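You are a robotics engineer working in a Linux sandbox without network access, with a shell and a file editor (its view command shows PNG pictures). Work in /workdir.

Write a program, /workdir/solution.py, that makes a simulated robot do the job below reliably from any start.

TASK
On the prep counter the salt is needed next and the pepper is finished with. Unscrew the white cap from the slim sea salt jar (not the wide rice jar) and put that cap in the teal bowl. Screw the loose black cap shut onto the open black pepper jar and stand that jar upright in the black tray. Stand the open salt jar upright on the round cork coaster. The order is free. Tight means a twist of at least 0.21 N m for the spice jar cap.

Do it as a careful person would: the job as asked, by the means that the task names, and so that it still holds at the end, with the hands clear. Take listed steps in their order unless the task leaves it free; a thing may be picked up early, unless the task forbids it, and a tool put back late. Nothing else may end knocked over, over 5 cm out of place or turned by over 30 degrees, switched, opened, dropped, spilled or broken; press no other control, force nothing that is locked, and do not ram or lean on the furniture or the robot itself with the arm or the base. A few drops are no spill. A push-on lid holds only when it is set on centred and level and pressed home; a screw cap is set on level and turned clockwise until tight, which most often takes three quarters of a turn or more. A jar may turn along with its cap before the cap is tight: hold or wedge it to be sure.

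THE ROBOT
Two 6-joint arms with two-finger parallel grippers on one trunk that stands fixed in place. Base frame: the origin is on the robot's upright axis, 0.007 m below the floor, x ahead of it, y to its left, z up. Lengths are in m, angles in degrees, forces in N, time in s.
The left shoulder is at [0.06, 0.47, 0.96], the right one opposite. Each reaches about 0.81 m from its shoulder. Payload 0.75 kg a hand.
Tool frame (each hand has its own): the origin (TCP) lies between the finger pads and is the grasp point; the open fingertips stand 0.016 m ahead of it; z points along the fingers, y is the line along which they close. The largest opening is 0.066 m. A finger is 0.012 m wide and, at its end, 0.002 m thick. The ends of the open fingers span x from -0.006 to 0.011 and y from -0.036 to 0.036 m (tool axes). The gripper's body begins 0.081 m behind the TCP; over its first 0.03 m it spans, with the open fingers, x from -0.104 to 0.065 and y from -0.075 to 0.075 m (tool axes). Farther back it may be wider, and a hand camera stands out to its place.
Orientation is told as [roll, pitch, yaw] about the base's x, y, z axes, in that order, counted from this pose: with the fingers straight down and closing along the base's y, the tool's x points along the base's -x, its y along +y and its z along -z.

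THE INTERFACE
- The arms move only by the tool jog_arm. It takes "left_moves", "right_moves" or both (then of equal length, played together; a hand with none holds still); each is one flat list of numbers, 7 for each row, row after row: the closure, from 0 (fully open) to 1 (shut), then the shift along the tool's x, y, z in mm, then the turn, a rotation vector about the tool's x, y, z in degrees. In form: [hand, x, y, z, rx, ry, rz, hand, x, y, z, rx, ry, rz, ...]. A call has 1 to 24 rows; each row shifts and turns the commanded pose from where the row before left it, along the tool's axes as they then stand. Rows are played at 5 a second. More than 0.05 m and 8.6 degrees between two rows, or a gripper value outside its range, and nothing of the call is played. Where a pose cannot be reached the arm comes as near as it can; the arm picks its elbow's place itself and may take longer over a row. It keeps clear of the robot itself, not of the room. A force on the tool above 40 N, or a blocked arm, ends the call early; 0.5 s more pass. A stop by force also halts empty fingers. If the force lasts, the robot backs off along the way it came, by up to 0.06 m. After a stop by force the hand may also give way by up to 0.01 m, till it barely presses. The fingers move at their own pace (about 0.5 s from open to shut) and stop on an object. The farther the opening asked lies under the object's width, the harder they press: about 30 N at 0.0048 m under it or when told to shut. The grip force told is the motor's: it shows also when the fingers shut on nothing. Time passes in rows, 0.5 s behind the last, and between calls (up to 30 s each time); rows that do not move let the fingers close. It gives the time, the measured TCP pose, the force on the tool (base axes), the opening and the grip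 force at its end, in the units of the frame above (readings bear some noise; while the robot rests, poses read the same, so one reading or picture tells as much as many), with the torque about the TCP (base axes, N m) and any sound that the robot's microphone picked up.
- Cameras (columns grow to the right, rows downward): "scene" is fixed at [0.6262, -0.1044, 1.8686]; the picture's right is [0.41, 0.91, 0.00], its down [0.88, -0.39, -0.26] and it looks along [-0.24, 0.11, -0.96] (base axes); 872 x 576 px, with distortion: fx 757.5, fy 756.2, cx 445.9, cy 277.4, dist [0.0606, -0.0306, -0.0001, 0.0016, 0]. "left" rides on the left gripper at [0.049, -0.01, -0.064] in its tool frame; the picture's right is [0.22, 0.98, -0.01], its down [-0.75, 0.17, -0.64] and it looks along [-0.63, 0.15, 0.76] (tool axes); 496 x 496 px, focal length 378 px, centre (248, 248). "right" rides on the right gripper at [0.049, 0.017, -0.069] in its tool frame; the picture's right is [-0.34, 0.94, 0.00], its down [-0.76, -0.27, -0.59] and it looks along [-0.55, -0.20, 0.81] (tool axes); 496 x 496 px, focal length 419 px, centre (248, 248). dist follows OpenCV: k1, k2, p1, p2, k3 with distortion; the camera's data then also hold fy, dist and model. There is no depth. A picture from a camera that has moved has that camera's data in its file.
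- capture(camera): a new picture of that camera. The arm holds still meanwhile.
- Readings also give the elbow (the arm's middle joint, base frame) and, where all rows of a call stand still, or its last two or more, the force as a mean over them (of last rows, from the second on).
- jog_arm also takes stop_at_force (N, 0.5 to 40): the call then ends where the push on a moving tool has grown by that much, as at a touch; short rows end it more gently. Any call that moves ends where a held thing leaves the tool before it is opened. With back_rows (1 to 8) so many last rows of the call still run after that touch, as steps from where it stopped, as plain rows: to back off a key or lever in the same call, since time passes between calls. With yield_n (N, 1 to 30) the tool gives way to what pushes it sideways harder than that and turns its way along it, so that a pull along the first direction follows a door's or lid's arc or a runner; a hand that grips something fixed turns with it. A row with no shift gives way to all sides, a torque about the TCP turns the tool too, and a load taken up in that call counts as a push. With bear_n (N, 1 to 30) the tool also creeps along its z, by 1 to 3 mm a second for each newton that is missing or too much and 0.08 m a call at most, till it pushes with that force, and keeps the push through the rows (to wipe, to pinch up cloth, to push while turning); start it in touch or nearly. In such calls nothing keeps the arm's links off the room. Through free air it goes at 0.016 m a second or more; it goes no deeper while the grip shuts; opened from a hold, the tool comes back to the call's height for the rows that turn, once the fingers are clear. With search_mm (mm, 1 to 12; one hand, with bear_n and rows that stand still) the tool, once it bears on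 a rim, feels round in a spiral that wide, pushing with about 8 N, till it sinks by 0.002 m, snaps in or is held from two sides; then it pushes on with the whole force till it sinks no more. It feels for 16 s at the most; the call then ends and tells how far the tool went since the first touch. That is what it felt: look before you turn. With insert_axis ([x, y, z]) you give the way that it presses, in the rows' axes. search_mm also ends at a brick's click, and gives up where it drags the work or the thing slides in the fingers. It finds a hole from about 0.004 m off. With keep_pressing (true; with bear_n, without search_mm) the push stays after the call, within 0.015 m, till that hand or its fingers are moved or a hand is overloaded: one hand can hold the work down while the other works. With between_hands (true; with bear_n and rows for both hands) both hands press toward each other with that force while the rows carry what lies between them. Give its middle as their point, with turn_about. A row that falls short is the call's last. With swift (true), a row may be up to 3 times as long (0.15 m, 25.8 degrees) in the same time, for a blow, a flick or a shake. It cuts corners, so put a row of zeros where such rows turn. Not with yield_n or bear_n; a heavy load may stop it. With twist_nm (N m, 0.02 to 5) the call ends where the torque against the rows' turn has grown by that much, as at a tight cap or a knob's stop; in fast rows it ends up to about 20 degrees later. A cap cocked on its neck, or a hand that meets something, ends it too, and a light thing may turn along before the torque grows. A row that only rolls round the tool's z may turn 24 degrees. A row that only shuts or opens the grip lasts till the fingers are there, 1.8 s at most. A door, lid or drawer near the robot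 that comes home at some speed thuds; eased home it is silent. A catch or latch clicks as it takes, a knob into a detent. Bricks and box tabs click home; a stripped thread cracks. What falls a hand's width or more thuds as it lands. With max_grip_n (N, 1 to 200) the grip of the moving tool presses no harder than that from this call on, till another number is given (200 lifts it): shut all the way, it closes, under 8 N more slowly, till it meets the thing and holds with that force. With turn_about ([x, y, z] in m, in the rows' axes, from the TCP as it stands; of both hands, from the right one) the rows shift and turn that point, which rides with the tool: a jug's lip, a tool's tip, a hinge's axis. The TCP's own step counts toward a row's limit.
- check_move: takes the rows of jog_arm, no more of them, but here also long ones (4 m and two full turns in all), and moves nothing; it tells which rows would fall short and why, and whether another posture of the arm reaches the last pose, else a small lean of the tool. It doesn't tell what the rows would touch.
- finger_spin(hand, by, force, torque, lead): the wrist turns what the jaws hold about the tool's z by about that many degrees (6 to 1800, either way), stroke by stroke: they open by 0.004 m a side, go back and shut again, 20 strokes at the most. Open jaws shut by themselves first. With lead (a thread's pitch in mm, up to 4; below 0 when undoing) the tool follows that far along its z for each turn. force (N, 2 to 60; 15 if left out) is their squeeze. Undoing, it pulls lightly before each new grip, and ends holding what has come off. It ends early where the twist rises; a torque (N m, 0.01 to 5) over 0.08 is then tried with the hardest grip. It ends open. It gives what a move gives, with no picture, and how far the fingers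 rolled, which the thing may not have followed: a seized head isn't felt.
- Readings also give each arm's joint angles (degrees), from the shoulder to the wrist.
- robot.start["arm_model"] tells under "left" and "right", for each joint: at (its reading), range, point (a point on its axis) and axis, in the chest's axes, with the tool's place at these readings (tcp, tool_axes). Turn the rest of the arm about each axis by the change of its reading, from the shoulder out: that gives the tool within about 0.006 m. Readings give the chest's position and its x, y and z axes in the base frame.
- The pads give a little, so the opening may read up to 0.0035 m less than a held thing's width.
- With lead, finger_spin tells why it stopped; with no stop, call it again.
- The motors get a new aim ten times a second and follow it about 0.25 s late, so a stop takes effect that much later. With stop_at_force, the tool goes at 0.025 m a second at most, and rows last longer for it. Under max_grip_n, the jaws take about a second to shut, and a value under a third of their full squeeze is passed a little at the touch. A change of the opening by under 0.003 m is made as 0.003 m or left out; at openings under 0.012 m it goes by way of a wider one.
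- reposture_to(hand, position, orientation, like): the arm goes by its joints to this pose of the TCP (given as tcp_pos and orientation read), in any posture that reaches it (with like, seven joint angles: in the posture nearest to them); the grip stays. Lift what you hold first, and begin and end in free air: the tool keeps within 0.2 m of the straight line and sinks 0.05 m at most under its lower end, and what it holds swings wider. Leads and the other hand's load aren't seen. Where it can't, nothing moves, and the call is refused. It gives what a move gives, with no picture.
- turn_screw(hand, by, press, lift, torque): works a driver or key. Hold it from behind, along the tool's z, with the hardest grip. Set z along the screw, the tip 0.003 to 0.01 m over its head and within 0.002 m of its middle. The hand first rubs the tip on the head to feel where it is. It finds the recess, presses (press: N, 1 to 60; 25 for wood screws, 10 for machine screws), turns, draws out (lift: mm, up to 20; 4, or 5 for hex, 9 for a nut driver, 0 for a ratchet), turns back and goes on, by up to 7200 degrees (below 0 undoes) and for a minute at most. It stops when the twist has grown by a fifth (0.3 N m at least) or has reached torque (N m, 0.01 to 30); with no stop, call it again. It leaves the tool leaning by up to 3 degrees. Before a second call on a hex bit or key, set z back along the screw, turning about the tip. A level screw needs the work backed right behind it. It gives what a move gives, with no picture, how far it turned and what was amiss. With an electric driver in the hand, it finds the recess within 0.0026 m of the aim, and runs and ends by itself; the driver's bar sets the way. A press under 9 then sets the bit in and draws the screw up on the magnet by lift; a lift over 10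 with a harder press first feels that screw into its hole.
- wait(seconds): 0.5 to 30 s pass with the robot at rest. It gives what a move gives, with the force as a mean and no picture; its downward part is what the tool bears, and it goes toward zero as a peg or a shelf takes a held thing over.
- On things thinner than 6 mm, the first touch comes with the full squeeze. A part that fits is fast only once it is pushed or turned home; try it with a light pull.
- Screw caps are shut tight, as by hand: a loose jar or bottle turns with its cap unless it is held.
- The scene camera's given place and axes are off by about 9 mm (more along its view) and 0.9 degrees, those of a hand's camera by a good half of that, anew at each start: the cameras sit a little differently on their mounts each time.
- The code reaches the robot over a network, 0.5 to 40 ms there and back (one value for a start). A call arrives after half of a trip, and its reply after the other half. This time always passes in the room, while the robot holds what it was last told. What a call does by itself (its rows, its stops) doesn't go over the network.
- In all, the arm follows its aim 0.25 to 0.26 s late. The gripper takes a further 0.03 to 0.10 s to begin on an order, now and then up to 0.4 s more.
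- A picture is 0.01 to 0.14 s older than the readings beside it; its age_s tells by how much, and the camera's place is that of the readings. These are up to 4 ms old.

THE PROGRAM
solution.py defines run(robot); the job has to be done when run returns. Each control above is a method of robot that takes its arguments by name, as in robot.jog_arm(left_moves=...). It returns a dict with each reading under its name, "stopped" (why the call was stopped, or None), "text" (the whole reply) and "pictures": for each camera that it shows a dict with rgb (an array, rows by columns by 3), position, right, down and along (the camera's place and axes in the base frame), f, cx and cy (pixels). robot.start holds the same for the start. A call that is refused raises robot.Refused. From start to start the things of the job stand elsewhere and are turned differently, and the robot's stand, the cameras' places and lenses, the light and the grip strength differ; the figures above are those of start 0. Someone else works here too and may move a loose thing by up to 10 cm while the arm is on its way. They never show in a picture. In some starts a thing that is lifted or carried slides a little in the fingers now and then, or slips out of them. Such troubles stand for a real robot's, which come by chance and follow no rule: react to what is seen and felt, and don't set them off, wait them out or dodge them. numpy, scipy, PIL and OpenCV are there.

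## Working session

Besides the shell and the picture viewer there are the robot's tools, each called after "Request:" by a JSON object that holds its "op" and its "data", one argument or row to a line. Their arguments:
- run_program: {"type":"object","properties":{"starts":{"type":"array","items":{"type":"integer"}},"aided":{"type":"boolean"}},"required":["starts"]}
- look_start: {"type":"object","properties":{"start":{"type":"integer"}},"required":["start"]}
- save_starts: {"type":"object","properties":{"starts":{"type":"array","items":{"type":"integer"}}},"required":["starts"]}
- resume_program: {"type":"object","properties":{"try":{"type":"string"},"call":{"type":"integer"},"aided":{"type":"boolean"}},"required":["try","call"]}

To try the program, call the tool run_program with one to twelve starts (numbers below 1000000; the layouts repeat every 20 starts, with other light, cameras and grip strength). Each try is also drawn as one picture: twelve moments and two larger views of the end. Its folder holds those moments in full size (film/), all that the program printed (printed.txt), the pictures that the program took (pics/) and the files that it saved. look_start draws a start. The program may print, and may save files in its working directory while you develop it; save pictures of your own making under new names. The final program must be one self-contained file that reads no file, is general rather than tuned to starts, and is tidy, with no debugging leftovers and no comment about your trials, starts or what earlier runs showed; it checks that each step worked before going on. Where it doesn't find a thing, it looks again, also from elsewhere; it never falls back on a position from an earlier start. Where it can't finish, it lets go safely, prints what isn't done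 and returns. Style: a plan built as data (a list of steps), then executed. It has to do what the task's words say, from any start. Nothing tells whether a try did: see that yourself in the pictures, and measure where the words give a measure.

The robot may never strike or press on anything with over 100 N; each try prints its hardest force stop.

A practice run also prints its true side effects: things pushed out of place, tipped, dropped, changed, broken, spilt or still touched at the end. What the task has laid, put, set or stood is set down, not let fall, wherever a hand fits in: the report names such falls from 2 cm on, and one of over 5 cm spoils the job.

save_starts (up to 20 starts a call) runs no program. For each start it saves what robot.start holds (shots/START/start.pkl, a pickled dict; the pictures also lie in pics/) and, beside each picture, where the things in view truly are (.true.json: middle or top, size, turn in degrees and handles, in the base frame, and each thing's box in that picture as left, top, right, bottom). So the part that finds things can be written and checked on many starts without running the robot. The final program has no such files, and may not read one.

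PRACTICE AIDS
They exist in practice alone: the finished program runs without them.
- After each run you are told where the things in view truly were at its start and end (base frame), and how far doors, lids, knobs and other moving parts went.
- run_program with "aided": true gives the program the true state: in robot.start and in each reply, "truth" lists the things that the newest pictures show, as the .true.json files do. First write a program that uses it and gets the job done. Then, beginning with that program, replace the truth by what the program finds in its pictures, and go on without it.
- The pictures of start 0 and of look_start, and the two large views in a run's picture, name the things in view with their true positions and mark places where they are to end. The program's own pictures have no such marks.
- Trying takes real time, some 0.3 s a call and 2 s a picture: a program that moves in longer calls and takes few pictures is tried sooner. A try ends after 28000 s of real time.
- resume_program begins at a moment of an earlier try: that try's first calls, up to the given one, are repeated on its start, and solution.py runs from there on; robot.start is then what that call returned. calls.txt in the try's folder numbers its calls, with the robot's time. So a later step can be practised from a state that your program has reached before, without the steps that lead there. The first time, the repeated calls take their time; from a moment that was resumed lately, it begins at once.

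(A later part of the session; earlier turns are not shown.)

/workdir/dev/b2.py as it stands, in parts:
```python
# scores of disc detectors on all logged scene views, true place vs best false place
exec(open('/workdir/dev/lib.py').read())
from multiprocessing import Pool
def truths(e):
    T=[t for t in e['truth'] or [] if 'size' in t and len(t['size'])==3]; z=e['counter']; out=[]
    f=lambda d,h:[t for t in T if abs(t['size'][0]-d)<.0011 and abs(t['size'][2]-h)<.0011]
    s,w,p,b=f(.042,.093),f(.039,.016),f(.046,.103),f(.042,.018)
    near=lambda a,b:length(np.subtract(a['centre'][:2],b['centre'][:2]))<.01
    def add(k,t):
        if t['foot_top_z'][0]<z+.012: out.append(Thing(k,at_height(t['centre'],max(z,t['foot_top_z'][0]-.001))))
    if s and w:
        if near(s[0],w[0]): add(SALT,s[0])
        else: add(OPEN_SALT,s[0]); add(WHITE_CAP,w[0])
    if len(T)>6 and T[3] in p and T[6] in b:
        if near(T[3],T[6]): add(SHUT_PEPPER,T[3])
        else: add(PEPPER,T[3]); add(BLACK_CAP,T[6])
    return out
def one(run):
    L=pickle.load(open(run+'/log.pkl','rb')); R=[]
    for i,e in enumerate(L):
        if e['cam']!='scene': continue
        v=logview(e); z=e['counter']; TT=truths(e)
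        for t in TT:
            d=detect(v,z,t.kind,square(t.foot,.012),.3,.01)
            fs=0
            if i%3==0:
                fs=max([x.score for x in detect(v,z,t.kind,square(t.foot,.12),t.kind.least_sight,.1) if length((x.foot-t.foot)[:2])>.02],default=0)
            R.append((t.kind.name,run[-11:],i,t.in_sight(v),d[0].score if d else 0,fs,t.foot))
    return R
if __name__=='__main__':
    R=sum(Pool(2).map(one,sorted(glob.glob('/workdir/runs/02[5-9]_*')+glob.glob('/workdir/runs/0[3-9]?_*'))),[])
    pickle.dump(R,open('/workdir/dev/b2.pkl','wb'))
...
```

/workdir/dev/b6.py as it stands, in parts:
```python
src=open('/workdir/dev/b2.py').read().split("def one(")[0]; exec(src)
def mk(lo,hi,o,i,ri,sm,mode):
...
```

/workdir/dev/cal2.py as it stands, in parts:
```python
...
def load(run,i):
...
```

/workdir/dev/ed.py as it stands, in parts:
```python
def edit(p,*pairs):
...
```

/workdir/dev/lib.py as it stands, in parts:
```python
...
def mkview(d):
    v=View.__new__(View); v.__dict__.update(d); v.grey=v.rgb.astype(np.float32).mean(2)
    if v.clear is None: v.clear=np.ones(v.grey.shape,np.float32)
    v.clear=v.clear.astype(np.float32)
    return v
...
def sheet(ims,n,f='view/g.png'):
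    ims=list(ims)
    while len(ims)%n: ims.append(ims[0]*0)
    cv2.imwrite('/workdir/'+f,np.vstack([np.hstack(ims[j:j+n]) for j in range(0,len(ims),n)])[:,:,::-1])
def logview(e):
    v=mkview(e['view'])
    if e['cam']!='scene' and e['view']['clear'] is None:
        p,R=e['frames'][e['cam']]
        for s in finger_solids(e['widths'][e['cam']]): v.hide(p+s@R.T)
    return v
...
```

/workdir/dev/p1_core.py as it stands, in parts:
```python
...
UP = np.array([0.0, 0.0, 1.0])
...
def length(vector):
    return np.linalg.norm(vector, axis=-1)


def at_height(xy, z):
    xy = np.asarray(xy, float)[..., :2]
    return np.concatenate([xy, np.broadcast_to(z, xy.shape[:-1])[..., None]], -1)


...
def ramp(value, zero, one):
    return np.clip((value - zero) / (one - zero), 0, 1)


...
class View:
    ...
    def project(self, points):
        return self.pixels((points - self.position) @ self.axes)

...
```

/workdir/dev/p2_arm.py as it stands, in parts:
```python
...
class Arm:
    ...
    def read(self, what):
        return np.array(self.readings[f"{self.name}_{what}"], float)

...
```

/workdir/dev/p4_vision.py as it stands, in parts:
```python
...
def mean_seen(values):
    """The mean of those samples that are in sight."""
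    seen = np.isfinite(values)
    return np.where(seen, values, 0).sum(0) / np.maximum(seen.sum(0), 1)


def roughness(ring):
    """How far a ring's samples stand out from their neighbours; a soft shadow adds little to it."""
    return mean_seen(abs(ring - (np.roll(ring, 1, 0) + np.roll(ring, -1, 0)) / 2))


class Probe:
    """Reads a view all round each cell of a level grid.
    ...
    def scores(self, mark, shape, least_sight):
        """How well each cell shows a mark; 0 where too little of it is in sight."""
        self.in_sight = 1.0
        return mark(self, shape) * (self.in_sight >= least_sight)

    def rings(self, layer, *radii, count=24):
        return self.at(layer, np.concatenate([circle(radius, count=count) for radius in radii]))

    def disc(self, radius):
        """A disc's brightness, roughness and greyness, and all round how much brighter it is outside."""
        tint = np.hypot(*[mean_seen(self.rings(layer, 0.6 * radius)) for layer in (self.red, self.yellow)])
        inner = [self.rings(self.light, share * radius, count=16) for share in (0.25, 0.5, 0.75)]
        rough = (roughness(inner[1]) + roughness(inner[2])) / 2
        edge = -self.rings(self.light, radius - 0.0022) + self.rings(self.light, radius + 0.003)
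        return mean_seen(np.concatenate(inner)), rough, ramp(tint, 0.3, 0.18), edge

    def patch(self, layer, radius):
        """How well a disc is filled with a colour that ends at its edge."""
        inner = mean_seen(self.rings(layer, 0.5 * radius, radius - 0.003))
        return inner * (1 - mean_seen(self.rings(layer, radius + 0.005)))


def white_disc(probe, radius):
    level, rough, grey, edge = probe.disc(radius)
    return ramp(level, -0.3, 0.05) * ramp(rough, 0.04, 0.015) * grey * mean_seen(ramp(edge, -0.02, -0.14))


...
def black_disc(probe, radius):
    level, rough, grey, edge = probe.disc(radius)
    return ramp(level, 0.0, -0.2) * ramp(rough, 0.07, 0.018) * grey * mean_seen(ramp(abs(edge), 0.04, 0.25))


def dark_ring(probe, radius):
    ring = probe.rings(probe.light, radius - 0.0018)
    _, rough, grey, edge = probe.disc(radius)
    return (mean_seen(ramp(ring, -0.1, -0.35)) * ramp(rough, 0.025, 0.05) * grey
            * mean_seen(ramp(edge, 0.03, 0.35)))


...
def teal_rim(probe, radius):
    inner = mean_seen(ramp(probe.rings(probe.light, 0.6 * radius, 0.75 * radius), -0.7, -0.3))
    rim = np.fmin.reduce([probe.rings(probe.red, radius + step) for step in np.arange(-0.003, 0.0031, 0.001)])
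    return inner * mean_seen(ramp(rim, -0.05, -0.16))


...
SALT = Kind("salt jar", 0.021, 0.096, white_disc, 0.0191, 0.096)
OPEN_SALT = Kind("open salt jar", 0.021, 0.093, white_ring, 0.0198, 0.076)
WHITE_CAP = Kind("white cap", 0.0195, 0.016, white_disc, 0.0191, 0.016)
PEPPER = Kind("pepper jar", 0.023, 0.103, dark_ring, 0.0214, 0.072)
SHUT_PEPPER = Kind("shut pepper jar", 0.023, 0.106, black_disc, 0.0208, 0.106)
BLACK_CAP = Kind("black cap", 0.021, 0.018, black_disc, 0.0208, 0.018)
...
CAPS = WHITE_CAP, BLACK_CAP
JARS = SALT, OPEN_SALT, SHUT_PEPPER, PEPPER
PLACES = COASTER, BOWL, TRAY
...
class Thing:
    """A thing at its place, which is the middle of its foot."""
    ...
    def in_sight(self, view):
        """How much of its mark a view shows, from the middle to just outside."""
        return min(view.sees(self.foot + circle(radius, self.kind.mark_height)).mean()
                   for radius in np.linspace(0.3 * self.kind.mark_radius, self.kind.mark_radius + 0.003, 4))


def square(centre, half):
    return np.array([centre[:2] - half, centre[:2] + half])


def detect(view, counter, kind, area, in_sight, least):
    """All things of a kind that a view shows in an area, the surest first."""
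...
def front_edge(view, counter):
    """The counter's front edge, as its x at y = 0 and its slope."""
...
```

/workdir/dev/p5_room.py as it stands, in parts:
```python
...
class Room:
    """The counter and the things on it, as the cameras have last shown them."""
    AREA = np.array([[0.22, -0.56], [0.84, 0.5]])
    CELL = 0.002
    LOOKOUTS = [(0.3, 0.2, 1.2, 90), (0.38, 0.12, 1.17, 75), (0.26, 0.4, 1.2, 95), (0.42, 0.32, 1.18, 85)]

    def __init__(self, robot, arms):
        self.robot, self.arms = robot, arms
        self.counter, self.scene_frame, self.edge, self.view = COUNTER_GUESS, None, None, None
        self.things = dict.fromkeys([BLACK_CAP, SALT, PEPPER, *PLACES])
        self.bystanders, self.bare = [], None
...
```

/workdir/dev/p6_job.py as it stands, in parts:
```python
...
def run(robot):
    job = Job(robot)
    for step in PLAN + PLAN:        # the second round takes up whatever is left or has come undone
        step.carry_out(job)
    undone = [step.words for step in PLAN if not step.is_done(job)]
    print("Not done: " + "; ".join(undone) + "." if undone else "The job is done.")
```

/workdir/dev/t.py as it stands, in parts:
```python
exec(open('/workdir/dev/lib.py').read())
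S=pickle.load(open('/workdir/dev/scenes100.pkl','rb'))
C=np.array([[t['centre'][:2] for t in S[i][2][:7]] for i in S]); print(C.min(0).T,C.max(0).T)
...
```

View /workdir/view/g.png

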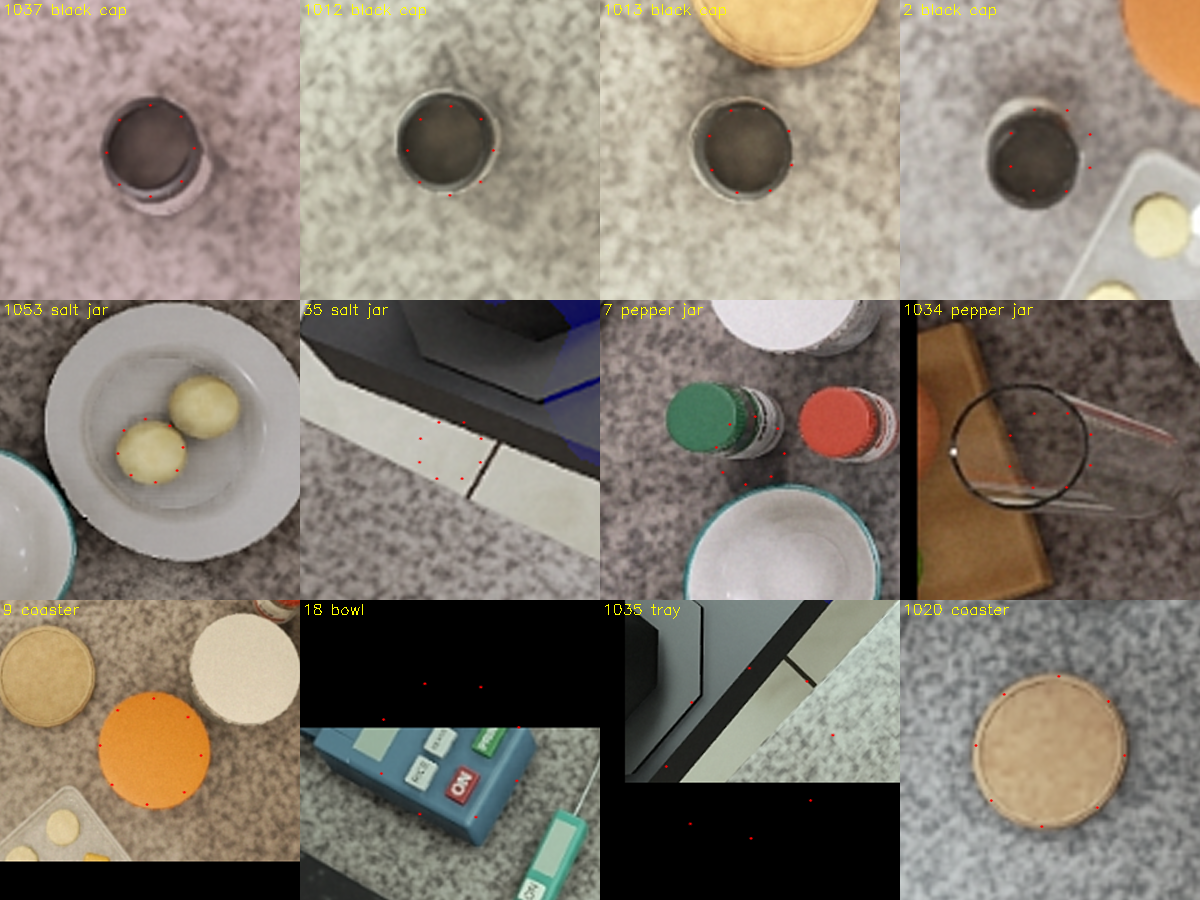

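```bash
cd /workdir && cat > dev/cands.py <<'EOF'
# collect true and false candidates from saved starts and logged views -> cands.pkl of small probes
exec(open('/workdir/dev/lib.py').read())
src=open('/workdir/dev/b2.py').read(); exec(src[src.index('def truths'):src.index('def one')])
from multiprocessing import Pool
S=pickle.load(open('/workdir/dev/scenes100.pkl','rb'))
def probe(v,z,k,xy):
    p=Probe(v,z,k.mark_height,square(xy,.0046),.0015,1.2*k.mark_radius+.008); return p.__dict__
def collect(tag,v,z,TT,kinds,e):
    out=[]
    for k in kinds:
        tr=[t for t in TT if t.kind is k]
        for t in tr:
            d=detect(v,z,k,square(t.foot,.008),.3,.01)
            if t.in_sight(v)>.9: out.append((k.name,tag,'true',d[0].foot if d else t.foot,probe(v,z,k,d[0].foot if d else t.foot)))
        for p in detect(v,z,k,Room.AREA,k.least_sight,.3):
            if p.foot[0]<e[0]+e[1]*p.foot[1] or any(length((p.foot-t.foot)[:2])<.015 for t in tr): continue
            u=v.project(p.foot+k.mark_height*UP)
            what=[t.kind.name for t in TT if length(v.project(t.foot+t.kind.mark_height*UP)-u)<16]
            out.append((k.name,tag,(what+['other'])[0],p.foot,probe(v,z,k,p.foot)))
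    return out
def one(i):
    d,z,T=S[i]; v=mkview(d)
    return collect(i,v,z,[Thing(k,at_height(T[j]['centre'],z)) for k,j in((BLACK_CAP,6),(SALT,0),(PEPPER,3))],CAPS+JARS,front_edge(v,z))
def two(run):
    L=pickle.load(open(run+'/log.pkl','rb')); out=[]; edge=None; seen=[]
    for i,e in enumerate(L):
        if e['cam']!='scene': continue
        v=logview(e); z=e['counter']; TT=truths(e)
        if edge is None: edge=front_edge(v,z)
        if all(abs(p[1])>.44 for p,_ in e['frames'].values()):
            ks=[t for t in TT if not any(s.kind is t.kind and length(s.foot-t.foot)<.01 for s in seen)]; seen+=ks
            out+=collect((run[-11:],i),v,z,TT,[t.kind for t in ks],edge)
    return out
P=Pool(2); R=sum(P.map(one,list(S)),[])+sum(P.map(two,sorted(glob.glob('/workdir/runs/02[5-9]_*'))),[])
pickle.dump(R,open('/workdir/dev/cands.pkl','wb'))
from collections import Counter; print(Counter((r[0],r[2]) for r in R))
EOF
export OMP_NUM_THREADS=1 OPENBLAS_NUM_THREADS=1; time python dev/cands.py
```

```text
Counter({('salt jar', 'other'): 1128, ('pepper jar', 'other'): 985, ('white cap', 'other'): 849, ('shut pepper jar', 'other'): 579, ('black cap', 'other'): 340, ('salt jar', 'true'): 182, ('pepper jar', 'true'): 167, ('pepper jar', 'black cap'): 146, ('black cap', 'true'): 127, ('open salt jar', 'other'): 102, ('white cap', 'salt jar'): 99, ('open salt jar', 'true'): 97, ('shut pepper jar', 'black cap'): 77, ('black cap', 'pepper jar'): 63, ('shut pepper jar', 'true'): 62, ('white cap', 'true'): 50, ('shut pepper jar', 'pepper jar'): 19, ('pepper jar', 'open salt jar'): 1, ('white cap', 'open salt jar'): 1})
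real	3m40.974s
user	6m15.143s
sys	0m36.601s
```

```bash
cd /workdir && cat > dev/cl.py <<'EOF'
exec(open('/workdir/dev/lib.py').read())
K={k.name:k for k in CAPS+JARS+PLACES}
C=[]
for name,tag,what,foot,d in pickle.load(open('/workdir/dev/cands.pkl','rb')):
    p=Probe.__new__(Probe); p.__dict__.update(d); C.append((K[name],tag,what,foot,p))
def table(kinds,f,names):
    print(' '*28,names)
    for k in kinds:
        for what in sorted({c[2] for c in C if c[0] is k}):
            F=[]
            for c in C:
                if c[0] is k and c[2]==what:
                    s=c[4].scores(k.mark,k.mark_radius,.3); b=np.unravel_index(s.argmax(),s.shape); F.append([x[b] for x in f(c[4],k.mark_radius)])
            F=np.array(F); print('%-11s %-11s %4d'%(k.name[:11],what[:11],len(F)),*['|'+' '.join('%.3f'%x for x in np.percentile(F[:,j],[0,5,50,95,100])).replace('0.','.') for j in range(F.shape[1])])
def rate(k,mark,n=5):
    R=[(float(c[4].scores(mark,k.mark_radius,.3 if c[2]=='true' else .85).max()),c[2],c[1],c[3]) for c in C if c[0] is k]
    t=sorted([r for r in R if r[1]=='true'],key=lambda r:r[0]); print(k.name,'true',*['%.2f:%s'%(r[0],str(r[2]).replace('_start','/').replace("'",'').replace(' ','')) for r in t[:n]],'med %.2f'%t[len(t)//2][0])
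    for what in sorted({r[1] for r in R}-{'true'}):
        f=sorted([r for r in R if r[1]==what],key=lambda r:-r[0]); print('     ',what,*['%.2f:%s(%.2f,%.2f)'%(r[0],str(r[2]).replace('_start','/').replace("'",'').replace(' ',''),*r[3][:2]) for r in f[:n if what=='other' else 2]])
    return R
def show(k,R,n=6):
    ims=[]
    cs=[c for c in C if c[0] is k]; o=np.argsort([r[0] for r in R])
    for j in [j for j in o if R[j][1]=='true'][:n]+[j for j in o[::-1] if R[j][1]=='other'][:n]:
        p=cs[j][4]; g=np.exp(p.light)*3/(np.exp(p.red)+1+np.exp(-p.yellow)); im=np.nan_to_num(np.stack([g*np.exp(p.red),g,g*np.exp(-p.yellow)],-1))
        im=cv2.resize(np.clip(im*170,0,255).astype(np.uint8),(150,150),interpolation=cv2.INTER_CUBIC); cv2.putText(im,'%.2f %s'%(R[j][0],R[j][1]),(2,12),0,.45,(255,255,0)); ims.append(im)
    return ims
EOF
cat > dev/t.py <<'EOF'
exec(open('/workdir/dev/cl.py').read())
def f(p,r):
    lv,ro,gr,ed=p.disc(r)
    prof=np.stack([mean_seen(p.rings(p.light,s*r)) for s in (.15,.3,.45,.6,.7,.8)])
    warm=[mean_seen(p.rings(p.red+p.yellow,*[s*r for s in q])) for q in ((.2,.4),(.75,.85))]
    return lv,ro,np.ptp(prof,axis=0),warm[0],warm[0]-warm[1]
table([BLACK_CAP,SHUT_PEPPER,PEPPER,SALT,WHITE_CAP,OPEN_SALT],f,'level rough radial warm warmdiff')
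EOF
python dev/t.py
```

```text
                             level rough radial warm warmdiff
black cap   other        340 |-1.709 -1.539 -1.268 -.298 -.201 |.013 .016 .022 .035 .046 |.006 .018 .067 .133 .206 |-.151 -.101 -.040 .074 .141 |-.052 -.016 .000 .014 .029
black cap   pepper jar    63 |-1.083 -1.031 -.794 -.604 -.579 |.025 .028 .040 .049 .052 |.053 .074 .176 .288 .336 |.016 .033 .090 .155 .222 |-.006 .005 .033 .056 .066
black cap   true         127 |-1.008 -.858 -.510 -.266 -.205 |.004 .007 .013 .022 .226 |.004 .006 .023 .059 .149 |-.187 -.145 -.078 .005 .033 |-.023 -.013 -.004 .003 .021
shut pepper black cap     77 |-.962 -.900 -.536 -.291 -.220 |.008 .011 .018 .027 .034 |.004 .008 .036 .094 .115 |-.188 -.155 -.089 -.032 .016 |-.035 -.024 -.015 -.003 .005
shut pepper other        579 |-1.902 -1.600 -1.066 -.204 -.155 |.007 .012 .022 .035 .047 |.003 .017 .064 .150 .858 |-.182 -.102 -.021 .102 .210 |-.232 -.019 -.002 .013 .039
shut pepper pepper jar    19 |-1.047 -.990 -.871 -.671 -.647 |.030 .032 .042 .051 .052 |.110 .124 .189 .274 .303 |.012 .041 .117 .173 .177 |.001 .017 .039 .059 .075
shut pepper true          62 |-1.410 -1.358 -.936 -.300 -.183 |.005 .006 .015 .031 .035 |.003 .006 .021 .055 .084 |-.126 -.120 -.040 .026 .059 |-.032 -.013 -.001 .008 .016
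pepper jar  black cap    146 |-1.174 -.831 -.567 -.386 -.261 |.044 .046 .055 .077 .336 |.042 .076 .239 .403 .591 |-.186 -.143 -.082 -.016 .044 |-.099 -.084 -.052 -.031 -.013
pepper jar  open salt j    1 |-.019 -.019 -.019 -.019 -.019 |.097 .097 .097 .097 .097 |.200 .200 .200 .200 .200 |-.059 -.059 -.059 -.059 -.059 |-.062 -.062 -.062 -.062 -.062
pepper jar  other        985 |-2.108 -1.822 -1.134 -.500 -.277 |.050 .066 .131 .228 .333 |.018 .062 .222 .637 .901 |-.345 -.107 .013 .136 .239 |-.255 -.077 -.012 .050 .222
pepper jar  true         167 |-1.199 -1.005 -.814 -.662 -.544 |.050 .055 .080 .119 .260 |.040 .078 .152 .275 .712 |.001 .034 .089 .148 .221 |-.057 .010 .050 .079 .096
salt jar    other       1128 |-.035 .064 .233 .373 .465 |.003 .006 .013 .018 .024 |.001 .007 .036 .125 .529 |-.194 -.136 -.075 .134 .244 |-.088 -.023 -.003 .041 .119
salt jar    true         182 |.146 .216 .329 .453 .516 |.001 .002 .004 .009 .014 |.000 .001 .005 .010 .014 |-.237 -.161 -.104 -.063 -.021 |-.012 -.004 -.001 .002 .005
white cap   open salt j    1 |.140 .140 .140 .140 .140 |.020 .020 .020 .020 .020 |.052 .052 .052 .052 .052 |-.056 -.056 -.056 -.056 -.056 |.000 .000 .000 .000 .000
white cap   other        849 |-.028 .072 .231 .377 .480 |.003 .008 .014 .018 .021 |.003 .014 .044 .133 .205 |-.200 -.139 -.070 .201 .370 |-.153 -.068 -.006 .046 .217
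white cap   salt jar      99 |.186 .213 .329 .464 .514 |.001 .002 .004 .009 .014 |.001 .001 .004 .007 .011 |-.238 -.163 -.111 -.062 -.021 |-.004 -.003 .000 .002 .004
white cap   true          50 |.129 .185 .263 .362 .380 |.003 .004 .006 .011 .015 |.004 .008 .016 .024 .045 |-.170 -.154 -.085 -.062 -.048 |-.013 -.006 -.001 .001 .002
open salt j other        102 |-.174 -.134 -.017 .071 .141 |.061 .069 .087 .123 .145 |.055 .057 .107 .196 .522 |-.112 -.056 -.025 .018 .042 |-.009 -.006 .003 .018 .029
open salt j true          97 |-.193 -.032 .081 .204 .262 |.026 .040 .061 .108 .116 |.029 .066 .205 .468 .544 |-.149 -.132 -.082 -.048 -.026 |-.037 -.030 -.008 .010 .030
```

```bash
cd /workdir && cat > dev/t.py <<'EOF'
exec(open('/workdir/dev/cl.py').read())
def warmth(p,*radii): return mean_seen(p.rings(p.red+p.yellow,*radii))
def banding(p,r): return np.ptp([mean_seen(p.rings(p.light,s*r)) for s in (.15,.3,.45,.6,.7,.8)],axis=0)
def black2(p,r):
    level, rough, grey, edge = p.disc(r)
    return ramp(level,0,-.2)*ramp(rough,.08,.028)*ramp(banding(p,r),.2,.055)*ramp(warmth(p,.2*r,.4*r),.16,.05)*grey*mean_seen(ramp(abs(edge),.04,.25))
def dark2(p,r):
    w=warmth(p,.2*r,.4*r)
    return dark_ring(p,r)*ramp(w,-.05,.02)*ramp(w-warmth(p,.75*r,.85*r),-.03,.02)*ramp(roughness(p.rings(p.light,.3*r,count=10)),.12,.05)
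def white2(p,r):
    return white_disc(p,r)*ramp(banding(p,r),.12,.04)*ramp(warmth(p,.2*r,.4*r),.1,0)
for k,m in((BLACK_CAP,black2),(SHUT_PEPPER,black2),(PEPPER,dark2),(SALT,white2),(WHITE_CAP,white2)):
    rate(k,k.mark,4); rate(k,m,4); print()
rate(OPEN_SALT,white_ring)
EOF
python dev/t.py
```

```text
black cap true 0.00:(027/27,78) 0.23:(027/31,39) 0.64:37 0.79:32 med 0.94
      other 0.56:(027/27,78)(0.36,0.31) 0.51:1010(0.35,0.29) 0.50:32(0.51,0.22) 0.50:(026/26,28)(0.31,0.10)
      pepper jar 0.82:1013(0.51,-0.19) 0.82:1012(0.48,-0.16)
black cap true 0.00:(027/27,78) 0.30:(027/31,39) 0.79:32 0.80:1042 med 0.94
      other 0.58:1010(0.35,0.29) 0.56:4(0.84,-0.14) 0.53:27(0.44,0.25) 0.51:(026/28,0)(0.47,0.17)
      pepper jar 0.51:1006(0.53,-0.29) 0.49:25(0.53,-0.24)

shut pepper jar true 0.51:(027/37,79) 0.56:(/025/2,68) 0.58:(026/20,50) 0.61:(026/30,64) med 0.85
      black cap 1.00:3(0.35,-0.06) 1.00:15(0.36,-0.10)
      other 0.86:1037(0.29,-0.22) 0.77:(027/36,109)(0.28,-0.11) 0.73:36(0.28,-0.11) 0.73:(025/11,68)(0.34,0.12)
      pepper jar 0.77:1012(0.48,-0.15) 0.70:1030(0.47,-0.26)
shut pepper jar true 0.61:(/025/2,68) 0.66:(027/37,79) 0.66:(028/27,144) 0.66:(026/23,48) med 0.93
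      black cap 1.00:3(0.35,-0.06) 1.00:30(0.41,-0.09)
      other 0.86:1037(0.29,-0.22) 0.79:36(0.28,-0.11) 0.79:(027/36,109)(0.28,-0.11) 0.75:(027/34,57)(0.25,-0.14)
      pepper jar 0.27:6(0.54,-0.28) 0.26:1026(0.54,-0.29)

pepper jar true 0.20:(027/27,78) 0.39:(029/53,132) 0.70:(026/21,0) 0.75:(026/21,31) med 0.95
      black cap 1.00:0(0.43,-0.03) 1.00:(026/30,22)(0.34,-0.27)
      open salt jar 0.60:(026/21,31)(0.46,-0.14)
      other 0.77:(027/27,78)(0.44,0.23) 0.75:1049(0.53,0.06) 0.72:7(0.69,0.17) 0.72:(029/41,0)(0.27,-0.11)
pepper jar true 0.00:(027/27,78) 0.00:(029/53,132) 0.14:21 0.37:(026/21,0) med 0.94
      black cap 0.10:(026/21,31)(0.34,-0.23) 0.09:(028/32,53)(0.43,-0.23)
      open salt jar 0.00:(026/21,31)(0.46,-0.14)
      other 0.68:27(0.68,0.17) 0.66:1038(0.67,-0.03) 0.62:(027/27,78)(0.68,0.17) 0.58:1043(0.68,0.11)

salt jar true 0.87:4 0.92:37 0.93:1013 0.93:(027/37,0) med 1.00
      other 0.72:(/025/2,0)(0.71,0.27) 0.70:1053(0.65,0.23) 0.68:(028/43,31)(0.68,0.28) 0.65:(028/43,10)(0.68,0.28)
salt jar true 0.87:4 0.92:37 0.93:1013 0.93:(027/37,0) med 1.00
      other 0.64:1013(0.25,-0.36) 0.62:35(0.26,-0.39) 0.62:(027/35,10)(0.26,-0.39) 0.62:(027/35,0)(0.26,-0.39)

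white cap true 0.86:(028/27,38) 0.88:(029/56,40) 0.97:(027/36,22) 0.97:(028/43,41) med 1.00
      open salt jar 0.51:(029/49,33)(0.29,0.04)
      other 0.91:1012(0.79,0.32) 0.89:1019(0.67,0.25) 0.85:(/025/2,10)(0.73,0.29) 0.85:1053(0.67,0.26)
      salt jar 1.00:0(0.50,0.15) 1.00:1(0.43,-0.04)
white cap true 0.84:(028/27,38) 0.88:(029/56,40) 0.97:(027/36,22) 0.97:(028/43,41) med 1.00
      open salt jar 0.50:(029/49,33)(0.29,0.04)
      other 0.65:(029/52,25)(0.72,0.15) 0.57:(027/35,19)(0.76,0.15) 0.56:(029/50,10)(0.65,0.41) 0.55:22(0.74,0.38)
      salt jar 1.00:0(0.50,0.15) 1.00:1(0.43,-0.04)

open salt jar true 0.61:(026/21,19) 0.75:(/025/2,15) 0.77:(/025/2,10) 0.77:(028/27,81) 0.78:(029/54,53) med 0.93
      other 0.39:1058(0.46,-0.30) 0.38:37(0.46,-0.20) 0.38:1056(0.46,0.01) 0.37:(027/37,32)(0.46,-0.20) 0.37:(027/37,11)(0.46,-0.20)
```

```bash
cd /workdir && cat > dev/t.py <<'EOF'
exec(open('/workdir/dev/cl.py').read())
def warmth(p,*radii): return mean_seen(p.rings(p.red+p.yellow,*radii))
def banding(p,r): return np.ptp([mean_seen(p.rings(p.light,s*r)) for s in (.15,.3,.45,.6,.7,.8)],axis=0)
def black2(p,r):
    level, rough, grey, edge = p.disc(r)
    return ramp(level,0,-.2)*ramp(rough,.08,.028)*ramp(banding(p,r),.2,.055)*ramp(warmth(p,.2*r,.4*r),.16,.05)*grey*mean_seen(ramp(abs(edge),.04,.25))
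def dark2(p,r):
    w=warmth(p,.2*r,.4*r)
    return dark_ring(p,r)*ramp(w,-.06,.01)
def dark3(p,r):
    w=warmth(p,.2*r,.4*r)
    return dark_ring(p,r)*ramp(w,-.06,.01)*ramp(w-warmth(p,.75*r,.85*r),-.04,.02)
rate(PEPPER,dark2,7); R=rate(PEPPER,dark3,7); ims=show(PEPPER,R,8)+show(SHUT_PEPPER,rate(SHUT_PEPPER,black2,8),8)
sheet(ims,8)
S=pickle.load(open('/workdir/dev/scenes100.pkl','rb')); M=[]
for i in range(1000,1020):
    d,z,T=S[i]; e=front_edge(mkview(d),z); M.append([t['centre'][0]-e[0]-e[1]*t['centre'][1] for t in T[:7]])
print(np.min(M,0)*1000)
EOF
python dev/t.py
```

```text
pepper jar true 0.20:(027/27,78) 0.38:(029/53,132) 0.70:(026/21,0) 0.75:(026/21,31) 0.80:21 0.82:(029/49,81) 0.82:(029/49,97) med 0.95
      black cap 0.96:(026/21,31)(0.34,-0.23) 0.94:(026/21,0)(0.33,-0.15)
      open salt jar 0.02:(026/21,31)(0.46,-0.14)
      other 0.77:(027/27,78)(0.44,0.23) 0.75:1049(0.53,0.06) 0.72:7(0.69,0.17) 0.69:1034(0.64,0.39) 0.69:(027/27,78)(0.68,0.17) 0.68:(026/28,0)(0.66,0.06) 0.68:8(0.48,0.18)
pepper jar true 0.14:(029/53,132) 0.16:(027/27,78) 0.31:21 0.56:(026/21,31) 0.66:(026/21,0) 0.81:(029/49,81) 0.82:(029/49,97) med 0.95
      black cap 0.51:(027/27,78)(0.40,0.33) 0.14:(028/32,53)(0.43,-0.23)
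      open salt jar 0.00:(026/21,31)(0.46,-0.14)
      other 0.75:1049(0.53,0.06) 0.72:7(0.69,0.17) 0.69:(027/27,78)(0.68,0.17) 0.68:(026/28,0)(0.66,0.06) 0.68:8(0.48,0.18) 0.68:27(0.68,0.17) 0.68:1007(0.68,0.17)
shut pepper jar true 0.61:(/025/2,68) 0.66:(027/37,79) 0.66:(028/27,144) 0.66:(026/23,48) 0.68:(027/38,94) 0.69:(026/27,44) 0.70:(027/32,83) 0.70:(027/33,68) med 0.93
      black cap 1.00:3(0.35,-0.06) 1.00:30(0.41,-0.09)
      other 0.86:1037(0.29,-0.22) 0.79:36(0.28,-0.11) 0.79:(027/36,109)(0.28,-0.11) 0.75:(027/34,57)(0.25,-0.14) 0.75:(026/30,64)(0.26,0.08) 0.73:1017(0.29,-0.19) 0.71:1000(0.37,-0.14) 0.70:1(0.30,0.01)
      pepper jar 0.27:6(0.54,-0.28) 0.26:1026(0.54,-0.29)
[ 69.58  69.58 334.42  94.    50.91 104.42  54.7 ]
```

View /workdir/view/g.png

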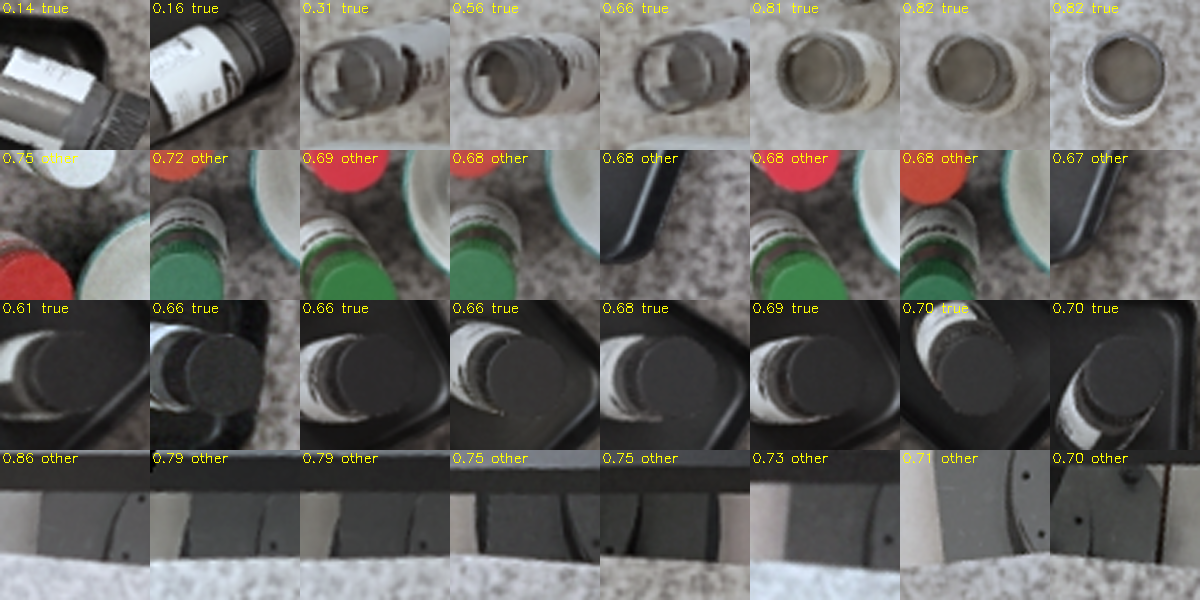

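```bash
cd /workdir && cat dev/ed.py dev/wrap.py dev/inject.py && python - <<'EOF'
exec(open('/workdir/dev/ed.py').read())
edit('p4_vision.py',
('''    def patch(self, layer, radius):''','''    def banding(self, radius):
        """How much a disc's brightness changes from its middle outward."""
        return np.ptp([mean_seen(self.rings(self.light, share * radius)) for share in np.linspace(0.15, 0.8, 6)], 0)

    def warmth(self, radius):
        return mean_seen(self.rings(self.red + self.yellow, 0.2 * radius, 0.4 * radius))

    def patch(self, layer, radius):'''),
('''    return ramp(level, -0.3, 0.05) * ramp(rough, 0.04, 0.015) * grey * mean_seen(ramp(edge, -0.02, -0.14))
''','''    plain = ramp(rough, 0.04, 0.015) * ramp(probe.banding(radius), 0.12, 0.04) * ramp(probe.warmth(radius), 0.1, 0.0)
    return ramp(level, -0.3, 0.05) * plain * grey * mean_seen(ramp(edge, -0.02, -0.14))
'''),
('''    return ramp(level, 0.0, -0.2) * ramp(rough, 0.07, 0.018) * grey * mean_seen(ramp(abs(edge), 0.04, 0.25))
''','''    plain = ramp(rough, 0.08, 0.028) * ramp(probe.banding(radius), 0.2, 0.055) * ramp(probe.warmth(radius), 0.16, 0.05)
    return ramp(level, 0.0, -0.2) * plain * grey * mean_seen(ramp(abs(edge), 0.04, 0.25))
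'''),
('''    return (mean_seen(ramp(ring, -0.1, -0.35)) * ramp(rough, 0.025, 0.05) * grey
            * mean_seen(ramp(edge, 0.03, 0.35)))
''','''    filled = ramp(rough, 0.025, 0.05) * ramp(probe.warmth(radius), -0.06, 0.01)
    return mean_seen(ramp(ring, -0.1, -0.35)) * filled * grey * mean_seen(ramp(edge, 0.03, 0.35))
'''),
('''    inner = mean_seen(ramp(probe.rings(probe.light, 0.6 * radius, 0.75 * radius), -0.7, -0.3))
''','''    white = ramp(probe.light, -0.7, -0.3) * ramp(probe.red, -0.28, -0.18)
    inner = mean_seen(probe.rings(white, 0.6 * radius, 0.75 * radius))
'''))
edit('p5_room.py',('[0.84, 0.5]','[0.78, 0.5]'))
EOF
export OMP_NUM_THREADS=1 OPENBLAS_NUM_THREADS=1; time python dev/tdet.py
```

```text
def edit(p,*pairs):
    p='/workdir/dev/'+p; s=open(p).read()
    for a,b in pairs:
        if isinstance(a,tuple):
            i=s.index(a[0]); j=s.index(a[1],i) if a[1] else len(s); s=s[:i]+b+s[j:]
        else:
            assert s.count(a)==1,(a,s.count(a)); s=s.replace(a,b)
    open(p,'w').write(s)


import pickle, time, traceback
np.set_printoptions(precision=3, suppress=True, linewidth=220)
_LOG, _DEPTH, _JOB, _N = [], [0], [], [0]
def _fmt(x):
    if isinstance(x, Arm): return x.name
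    if isinstance(x, Kind): return x.name
    if isinstance(x, Pose): return f"P({(x.position*1000).round(1)} {x.dip:.0f}/{x.roll:.0f}/{x.skew:.0f})"
    if isinstance(x, Thing): return f"{x.kind.name}@{(x.foot*1000).round(1)}s{x.score:.2f}"
    if isinstance(x, Option): return f"O({x.cost:.2f} {_fmt(x.arm)} {_fmt(x.pose)})"
    if isinstance(x, (list, tuple)): return "[" + " ".join(_fmt(y) for y in x[:30]) + "]"
    if isinstance(x, float): return f"{x:.4g}"
    if isinstance(x, View): return "view"
    return str(x)
def _wrap(cls, name, args=True):
    f = getattr(cls, name)
    def g(self, *a, **k):
        job = _JOB[0] if _JOB else None
        head = "  " * _DEPTH[0] + f"#{_N[0]} t{job.arms[0].readings['t'] if job else 0:.0f} {getattr(self, 'name', '')}.{name} " + (" ".join(_fmt(x) for x in a) if args else "")
        print(head); _DEPTH[0] += 1
        try: r = f(self, *a, **k)
        finally: _DEPTH[0] -= 1
        if r is not None: print("  " * _DEPTH[0] + f" -> {name}", _fmt(r))
        if cls is Arm:
            p, R = self.frame(); print("  " * _DEPTH[0] + "    err", ((p - self.goal.position) * 1000).round(1), turn_vector(R @ self.axes_at(self.goal).T).round(1), "F", self.read("ft_force"), "T", self.read("torque"), "w", self.read("width") * 1000, self.stopped or "")
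        return r
    setattr(cls, name, g)
for _n in "hover inspect pick_up carry set_down relay clear_hands recover steady reach_for_cap twist lifts_off seat unscrew set_cap_on tighten put".split(): _wrap(Job, _n)
_wrap(Job, "work_spot", False)
for _n in "swing glide descend press set_opening roll_to".split(): _wrap(Arm, _n)
def _logview(name):
    f = getattr(Room, name)
    def g(self, *a):
        v = f(self, *a)
        _LOG.append(dict(tag=f"#{_N[0]}", cam=a[0].name if a else "scene", counter=self.counter, view=dict(v.__dict__, grey=None, clear=v.clear > 0), truth=_TRUTH[0], frames={b.name: b.frame() for b in self.arms}, widths={b.name: b.read("width") for b in self.arms}))
        print("  " * _DEPTH[0] + f"view {len(_LOG) - 1} {_LOG[-1]['cam']}")
        return v
    setattr(Room, name, g)
_TRUTH = [None]; _SEEN = {}
_logview("scene_view"); _logview("hand_view")
_SIZES = {"salt": (.042, .093), "white": (.039, .016), "pepper": (.046, .103), "black": (.042, .018)}
def _true(kind):
    for key, (d, h) in _SIZES.items():
        if key in kind.name:
            return [t for t in _TRUTH[0] or [] if len(t.get("size", [])) == 3 and abs(t["size"][0] - d) < .0011 and abs(t["size"][2] - h) < .0011]
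    return [t for t in _TRUTH[0] or [] if "centre" in t and kind.name in t["name"]]
_survey = Room.survey
def _s(self):
    r = _survey(self); out = []
    for k, t in self.things.items():
        if t is None: out.append(k.name + " NONE"); continue
        c = sorted(_true(k), key=lambda q: length(np.array(q["centre"][:2]) - t.foot[:2]))
        out.append(f"{k.name} {(t.foot[:2]*1000).round()} s{t.score:.2f}" + (f" e{((t.foot[:2] - c[0]['centre'][:2]) * 1000).round(1)}" + (f" TILT{c[0]['tilt']}" if c[0].get("tilt", 0) > 2 else "") if c else ""))
    print("  " * _DEPTH[0] + "survey", "; ".join(out), "MOVED " + _fmt(r) if r else "")
    return r
Room.survey = _s
_init = Job.__init__
class _Counting:
    def __init__(s, robot): s._r = robot; s.start = robot.start; s.Refused = robot.Refused
    def __getattr__(s, n):
        f = getattr(s._r, n)
        def g(**k):
            _N[0] += 1; r = f(**k)
            if r.get("truth") is not None: _TRUTH[0] = r["truth"]
            extra = [l for l in r.get("text", "").split("\n") if l.strip() and not l.startswith(("t:", "left_", "right_", "chest", "truth"))]
            for l in extra:
                _SEEN[l[:25]] = _SEEN.get(l[:25], 0) + 1
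            extra = [l[:300] for l in extra if _SEEN[l[:25]] < 6]
            if r.get("stopped") or extra: print("  !!", _N[0], n, r.get("stopped"), extra)
            return r
        return g
def _i(self, robot):
    _init(self, robot); _JOB.append(self)
Job.__init__ = _i
_cal = Room.calibrate
def _c(self):
    _cal(self); print("CAL", (float(self.counter), [x.tolist() for x in self.scene_frame], [(a.offsets.tolist(), a.mount_error.tolist(), a.shift.tolist()) for a in self.arms], self.edge.tolist()))
Room.calibrate = _c
_run = run
def run(robot):
    try: _run(_Counting(robot))
    except Exception: print(traceback.format_exc())
    pickle.dump(_LOG, open("log.pkl", "wb"))
    print(" " * 3000)

import random as _random
_R = _random.SystemRandom(); _DONE = set()
_check = Job.check_grip
def _faulty(self, arm):
    k = arm.load.kind; load = arm.carried(); h = load.foot[2] - self.room.counter
    tray = self.things[TRAY].beside(load.foot)
    p = {WHITE_CAP: .5 * (h < .07), BLACK_CAP: .15, SHUT_PEPPER: .3 * (tray < .035)}.get(k, .02)
    if k not in _DONE and h > .008 and _R.random() < p:
        _DONE.add(k); print("Could INJECT", k.name, round(h * 1000), "tray", round(tray * 1000))
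        arm.set_opening(2 * k.radius + (0.008 if k in CAPS else 0.003))
        if k in CAPS:
            arm.opening = 0
            raise Setback("injected drop")
        arm.set_opening(0)
    _check(self, arm)
Job.check_grip = _faulty
black cap 71 low 1042:0.78 19:0.82 32:0.83 37:0.85 1007:0.87 | false 1010:0.59(0.35,0.29) 25:0.56(0.53,-0.24) 27:0.52(0.44,0.25) 11:0.52(0.35,0.23) | margin 0.30 err [1.02 2.55 2.63]
salt jar 96 low 4:0.84 37:0.91 1013:0.92 29:0.97 1040:0.98 | false 35:0.61(0.26,-0.39) 32:0.55(0.76,0.38) 1004:0.54(0.65,0.26) 1034:0.54(0.72,0.23) | margin 0.38 err [0.63 1.68 1.76]
pepper jar 91 low 21:0.82 1038:0.84 19:0.85 17:0.85 25:0.85 | false 7:0.72(0.69,0.17) 1034:0.71(0.64,0.39) 1007:0.70(0.68,0.17) 15:0.68(0.67,0.06) | margin 0.18 err [1.54 3.9  8.09]
coaster 100 low 1020:0.70 1040:0.79 1003:0.83 1051:0.84 38:0.86 | false 24:0.68(0.58,0.48) 1047:0.66(0.71,-0.02) 9:0.65(0.59,-0.16) 16:0.64(0.59,0.47) | margin 0.26 err [1.09 3.   3.09]
bowl 100 low 29:0.93 1030:0.93 9:0.95 1050:0.96 12:0.96 | false 1006:0.54(0.66,0.22) 1054:0.52(0.76,-0.37) 33:0.50(0.76,-0.31) 34:0.49(0.76,-0.37) | margin 0.46 err [0.95 2.93 3.09]
tray 95 low 6:0.78 24:0.81 37:0.82 1045:0.82 1006:0.82 | false 1035:0.69(0.26,-0.42) 0:0.67(0.78,0.11) 1054:0.66(0.74,0.38) 1016:0.58(0.64,0.39) | margin 0.25 err [2.77 8.47 8.5 ]
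edge spread [0.01 0.02]
real	2m49.037s
user	4m32.212s
sys	0m46.325s
```

```bash
cd /workdir && cat > dev/t.py <<'EOF'
exec(open('/workdir/dev/lib.py').read())
S=pickle.load(open('/workdir/dev/scenes100.pkl','rb')); F={}
for i,(d,z,T) in S.items():
    v=mkview(d)
    for t in T:
        if t['name'] in('coaster','lentil jar lid'):
            p=Probe(v,z,t['foot_top_z'][1]-z,square(np.array(t['centre']),.0001),.0015,.07)
            r,y,l=[mean_seen(p.rings(q,.024,.04))[0,0] for q in(p.red,p.yellow,p.light)]
            if p.in_sight[0,0]>.9: F.setdefault(t['name'],[]).append((i,r,y,l,r-.3*y,r-.2*y,r-.1*y,mean_seen(p.rings(p.yellow,.055))[0,0]))
for k,f in F.items():
    f=np.array(f); print(k,len(f)); print(np.percentile(f[:,1:],[0,2,10,50,90,98,100],axis=0))
    print(f[np.isin(f[:,0],[1020,1040,1003,9,1047])])
EOF
python dev/t.py
```

```text
coaster 99
[[ 0.04  0.14 -0.2  -0.05 -0.01  0.02 -0.04]
 [ 0.05  0.16 -0.1  -0.04 -0.    0.02 -0.03]
 [ 0.06  0.19 -0.05 -0.01  0.01  0.03 -0.03]
 [ 0.09  0.24  0.04  0.02  0.05  0.07 -0.01]
 [ 0.13  0.32  0.14  0.05  0.08  0.1   0.01]
 [ 0.16  0.37  0.2   0.07  0.1   0.13  0.01]
 [ 0.16  0.42  0.21  0.09  0.11  0.14  0.04]]
[[   9.      0.05    0.19    0.1    -0.01    0.01    0.03   -0.01]
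 [1003.      0.14    0.27   -0.04    0.06    0.08    0.11   -0.04]
 [1020.      0.16    0.24    0.03    0.09    0.11    0.14   -0.01]
 [1040.      0.08    0.14    0.09    0.04    0.05    0.07   -0.01]
 [1047.      0.09    0.23    0.03    0.02    0.04    0.07   -0.01]]
lentil jar lid 81
[[ 0.16  0.11 -0.28  0.07  0.13  0.14 -0.05]
 [ 0.17  0.12 -0.17  0.09  0.14  0.16 -0.03]
 [ 0.22  0.22 -0.14  0.12  0.15  0.19 -0.02]
 [ 0.29  0.37 -0.01  0.17  0.21  0.25  0.  ]
 [ 0.39  0.63  0.11  0.23  0.28  0.33  0.03]
 [ 0.44  0.8   0.16  0.28  0.32  0.38  0.06]
 [ 0.48  0.85  0.23  0.33  0.38  0.43  0.16]]
[[   9.      0.31    0.78   -0.04    0.07    0.15    0.23    0.01]
 [1003.      0.31    0.47    0.03    0.17    0.22    0.26    0.01]
 [1047.      0.31    0.74   -0.16    0.08    0.16    0.23    0.  ]]
```

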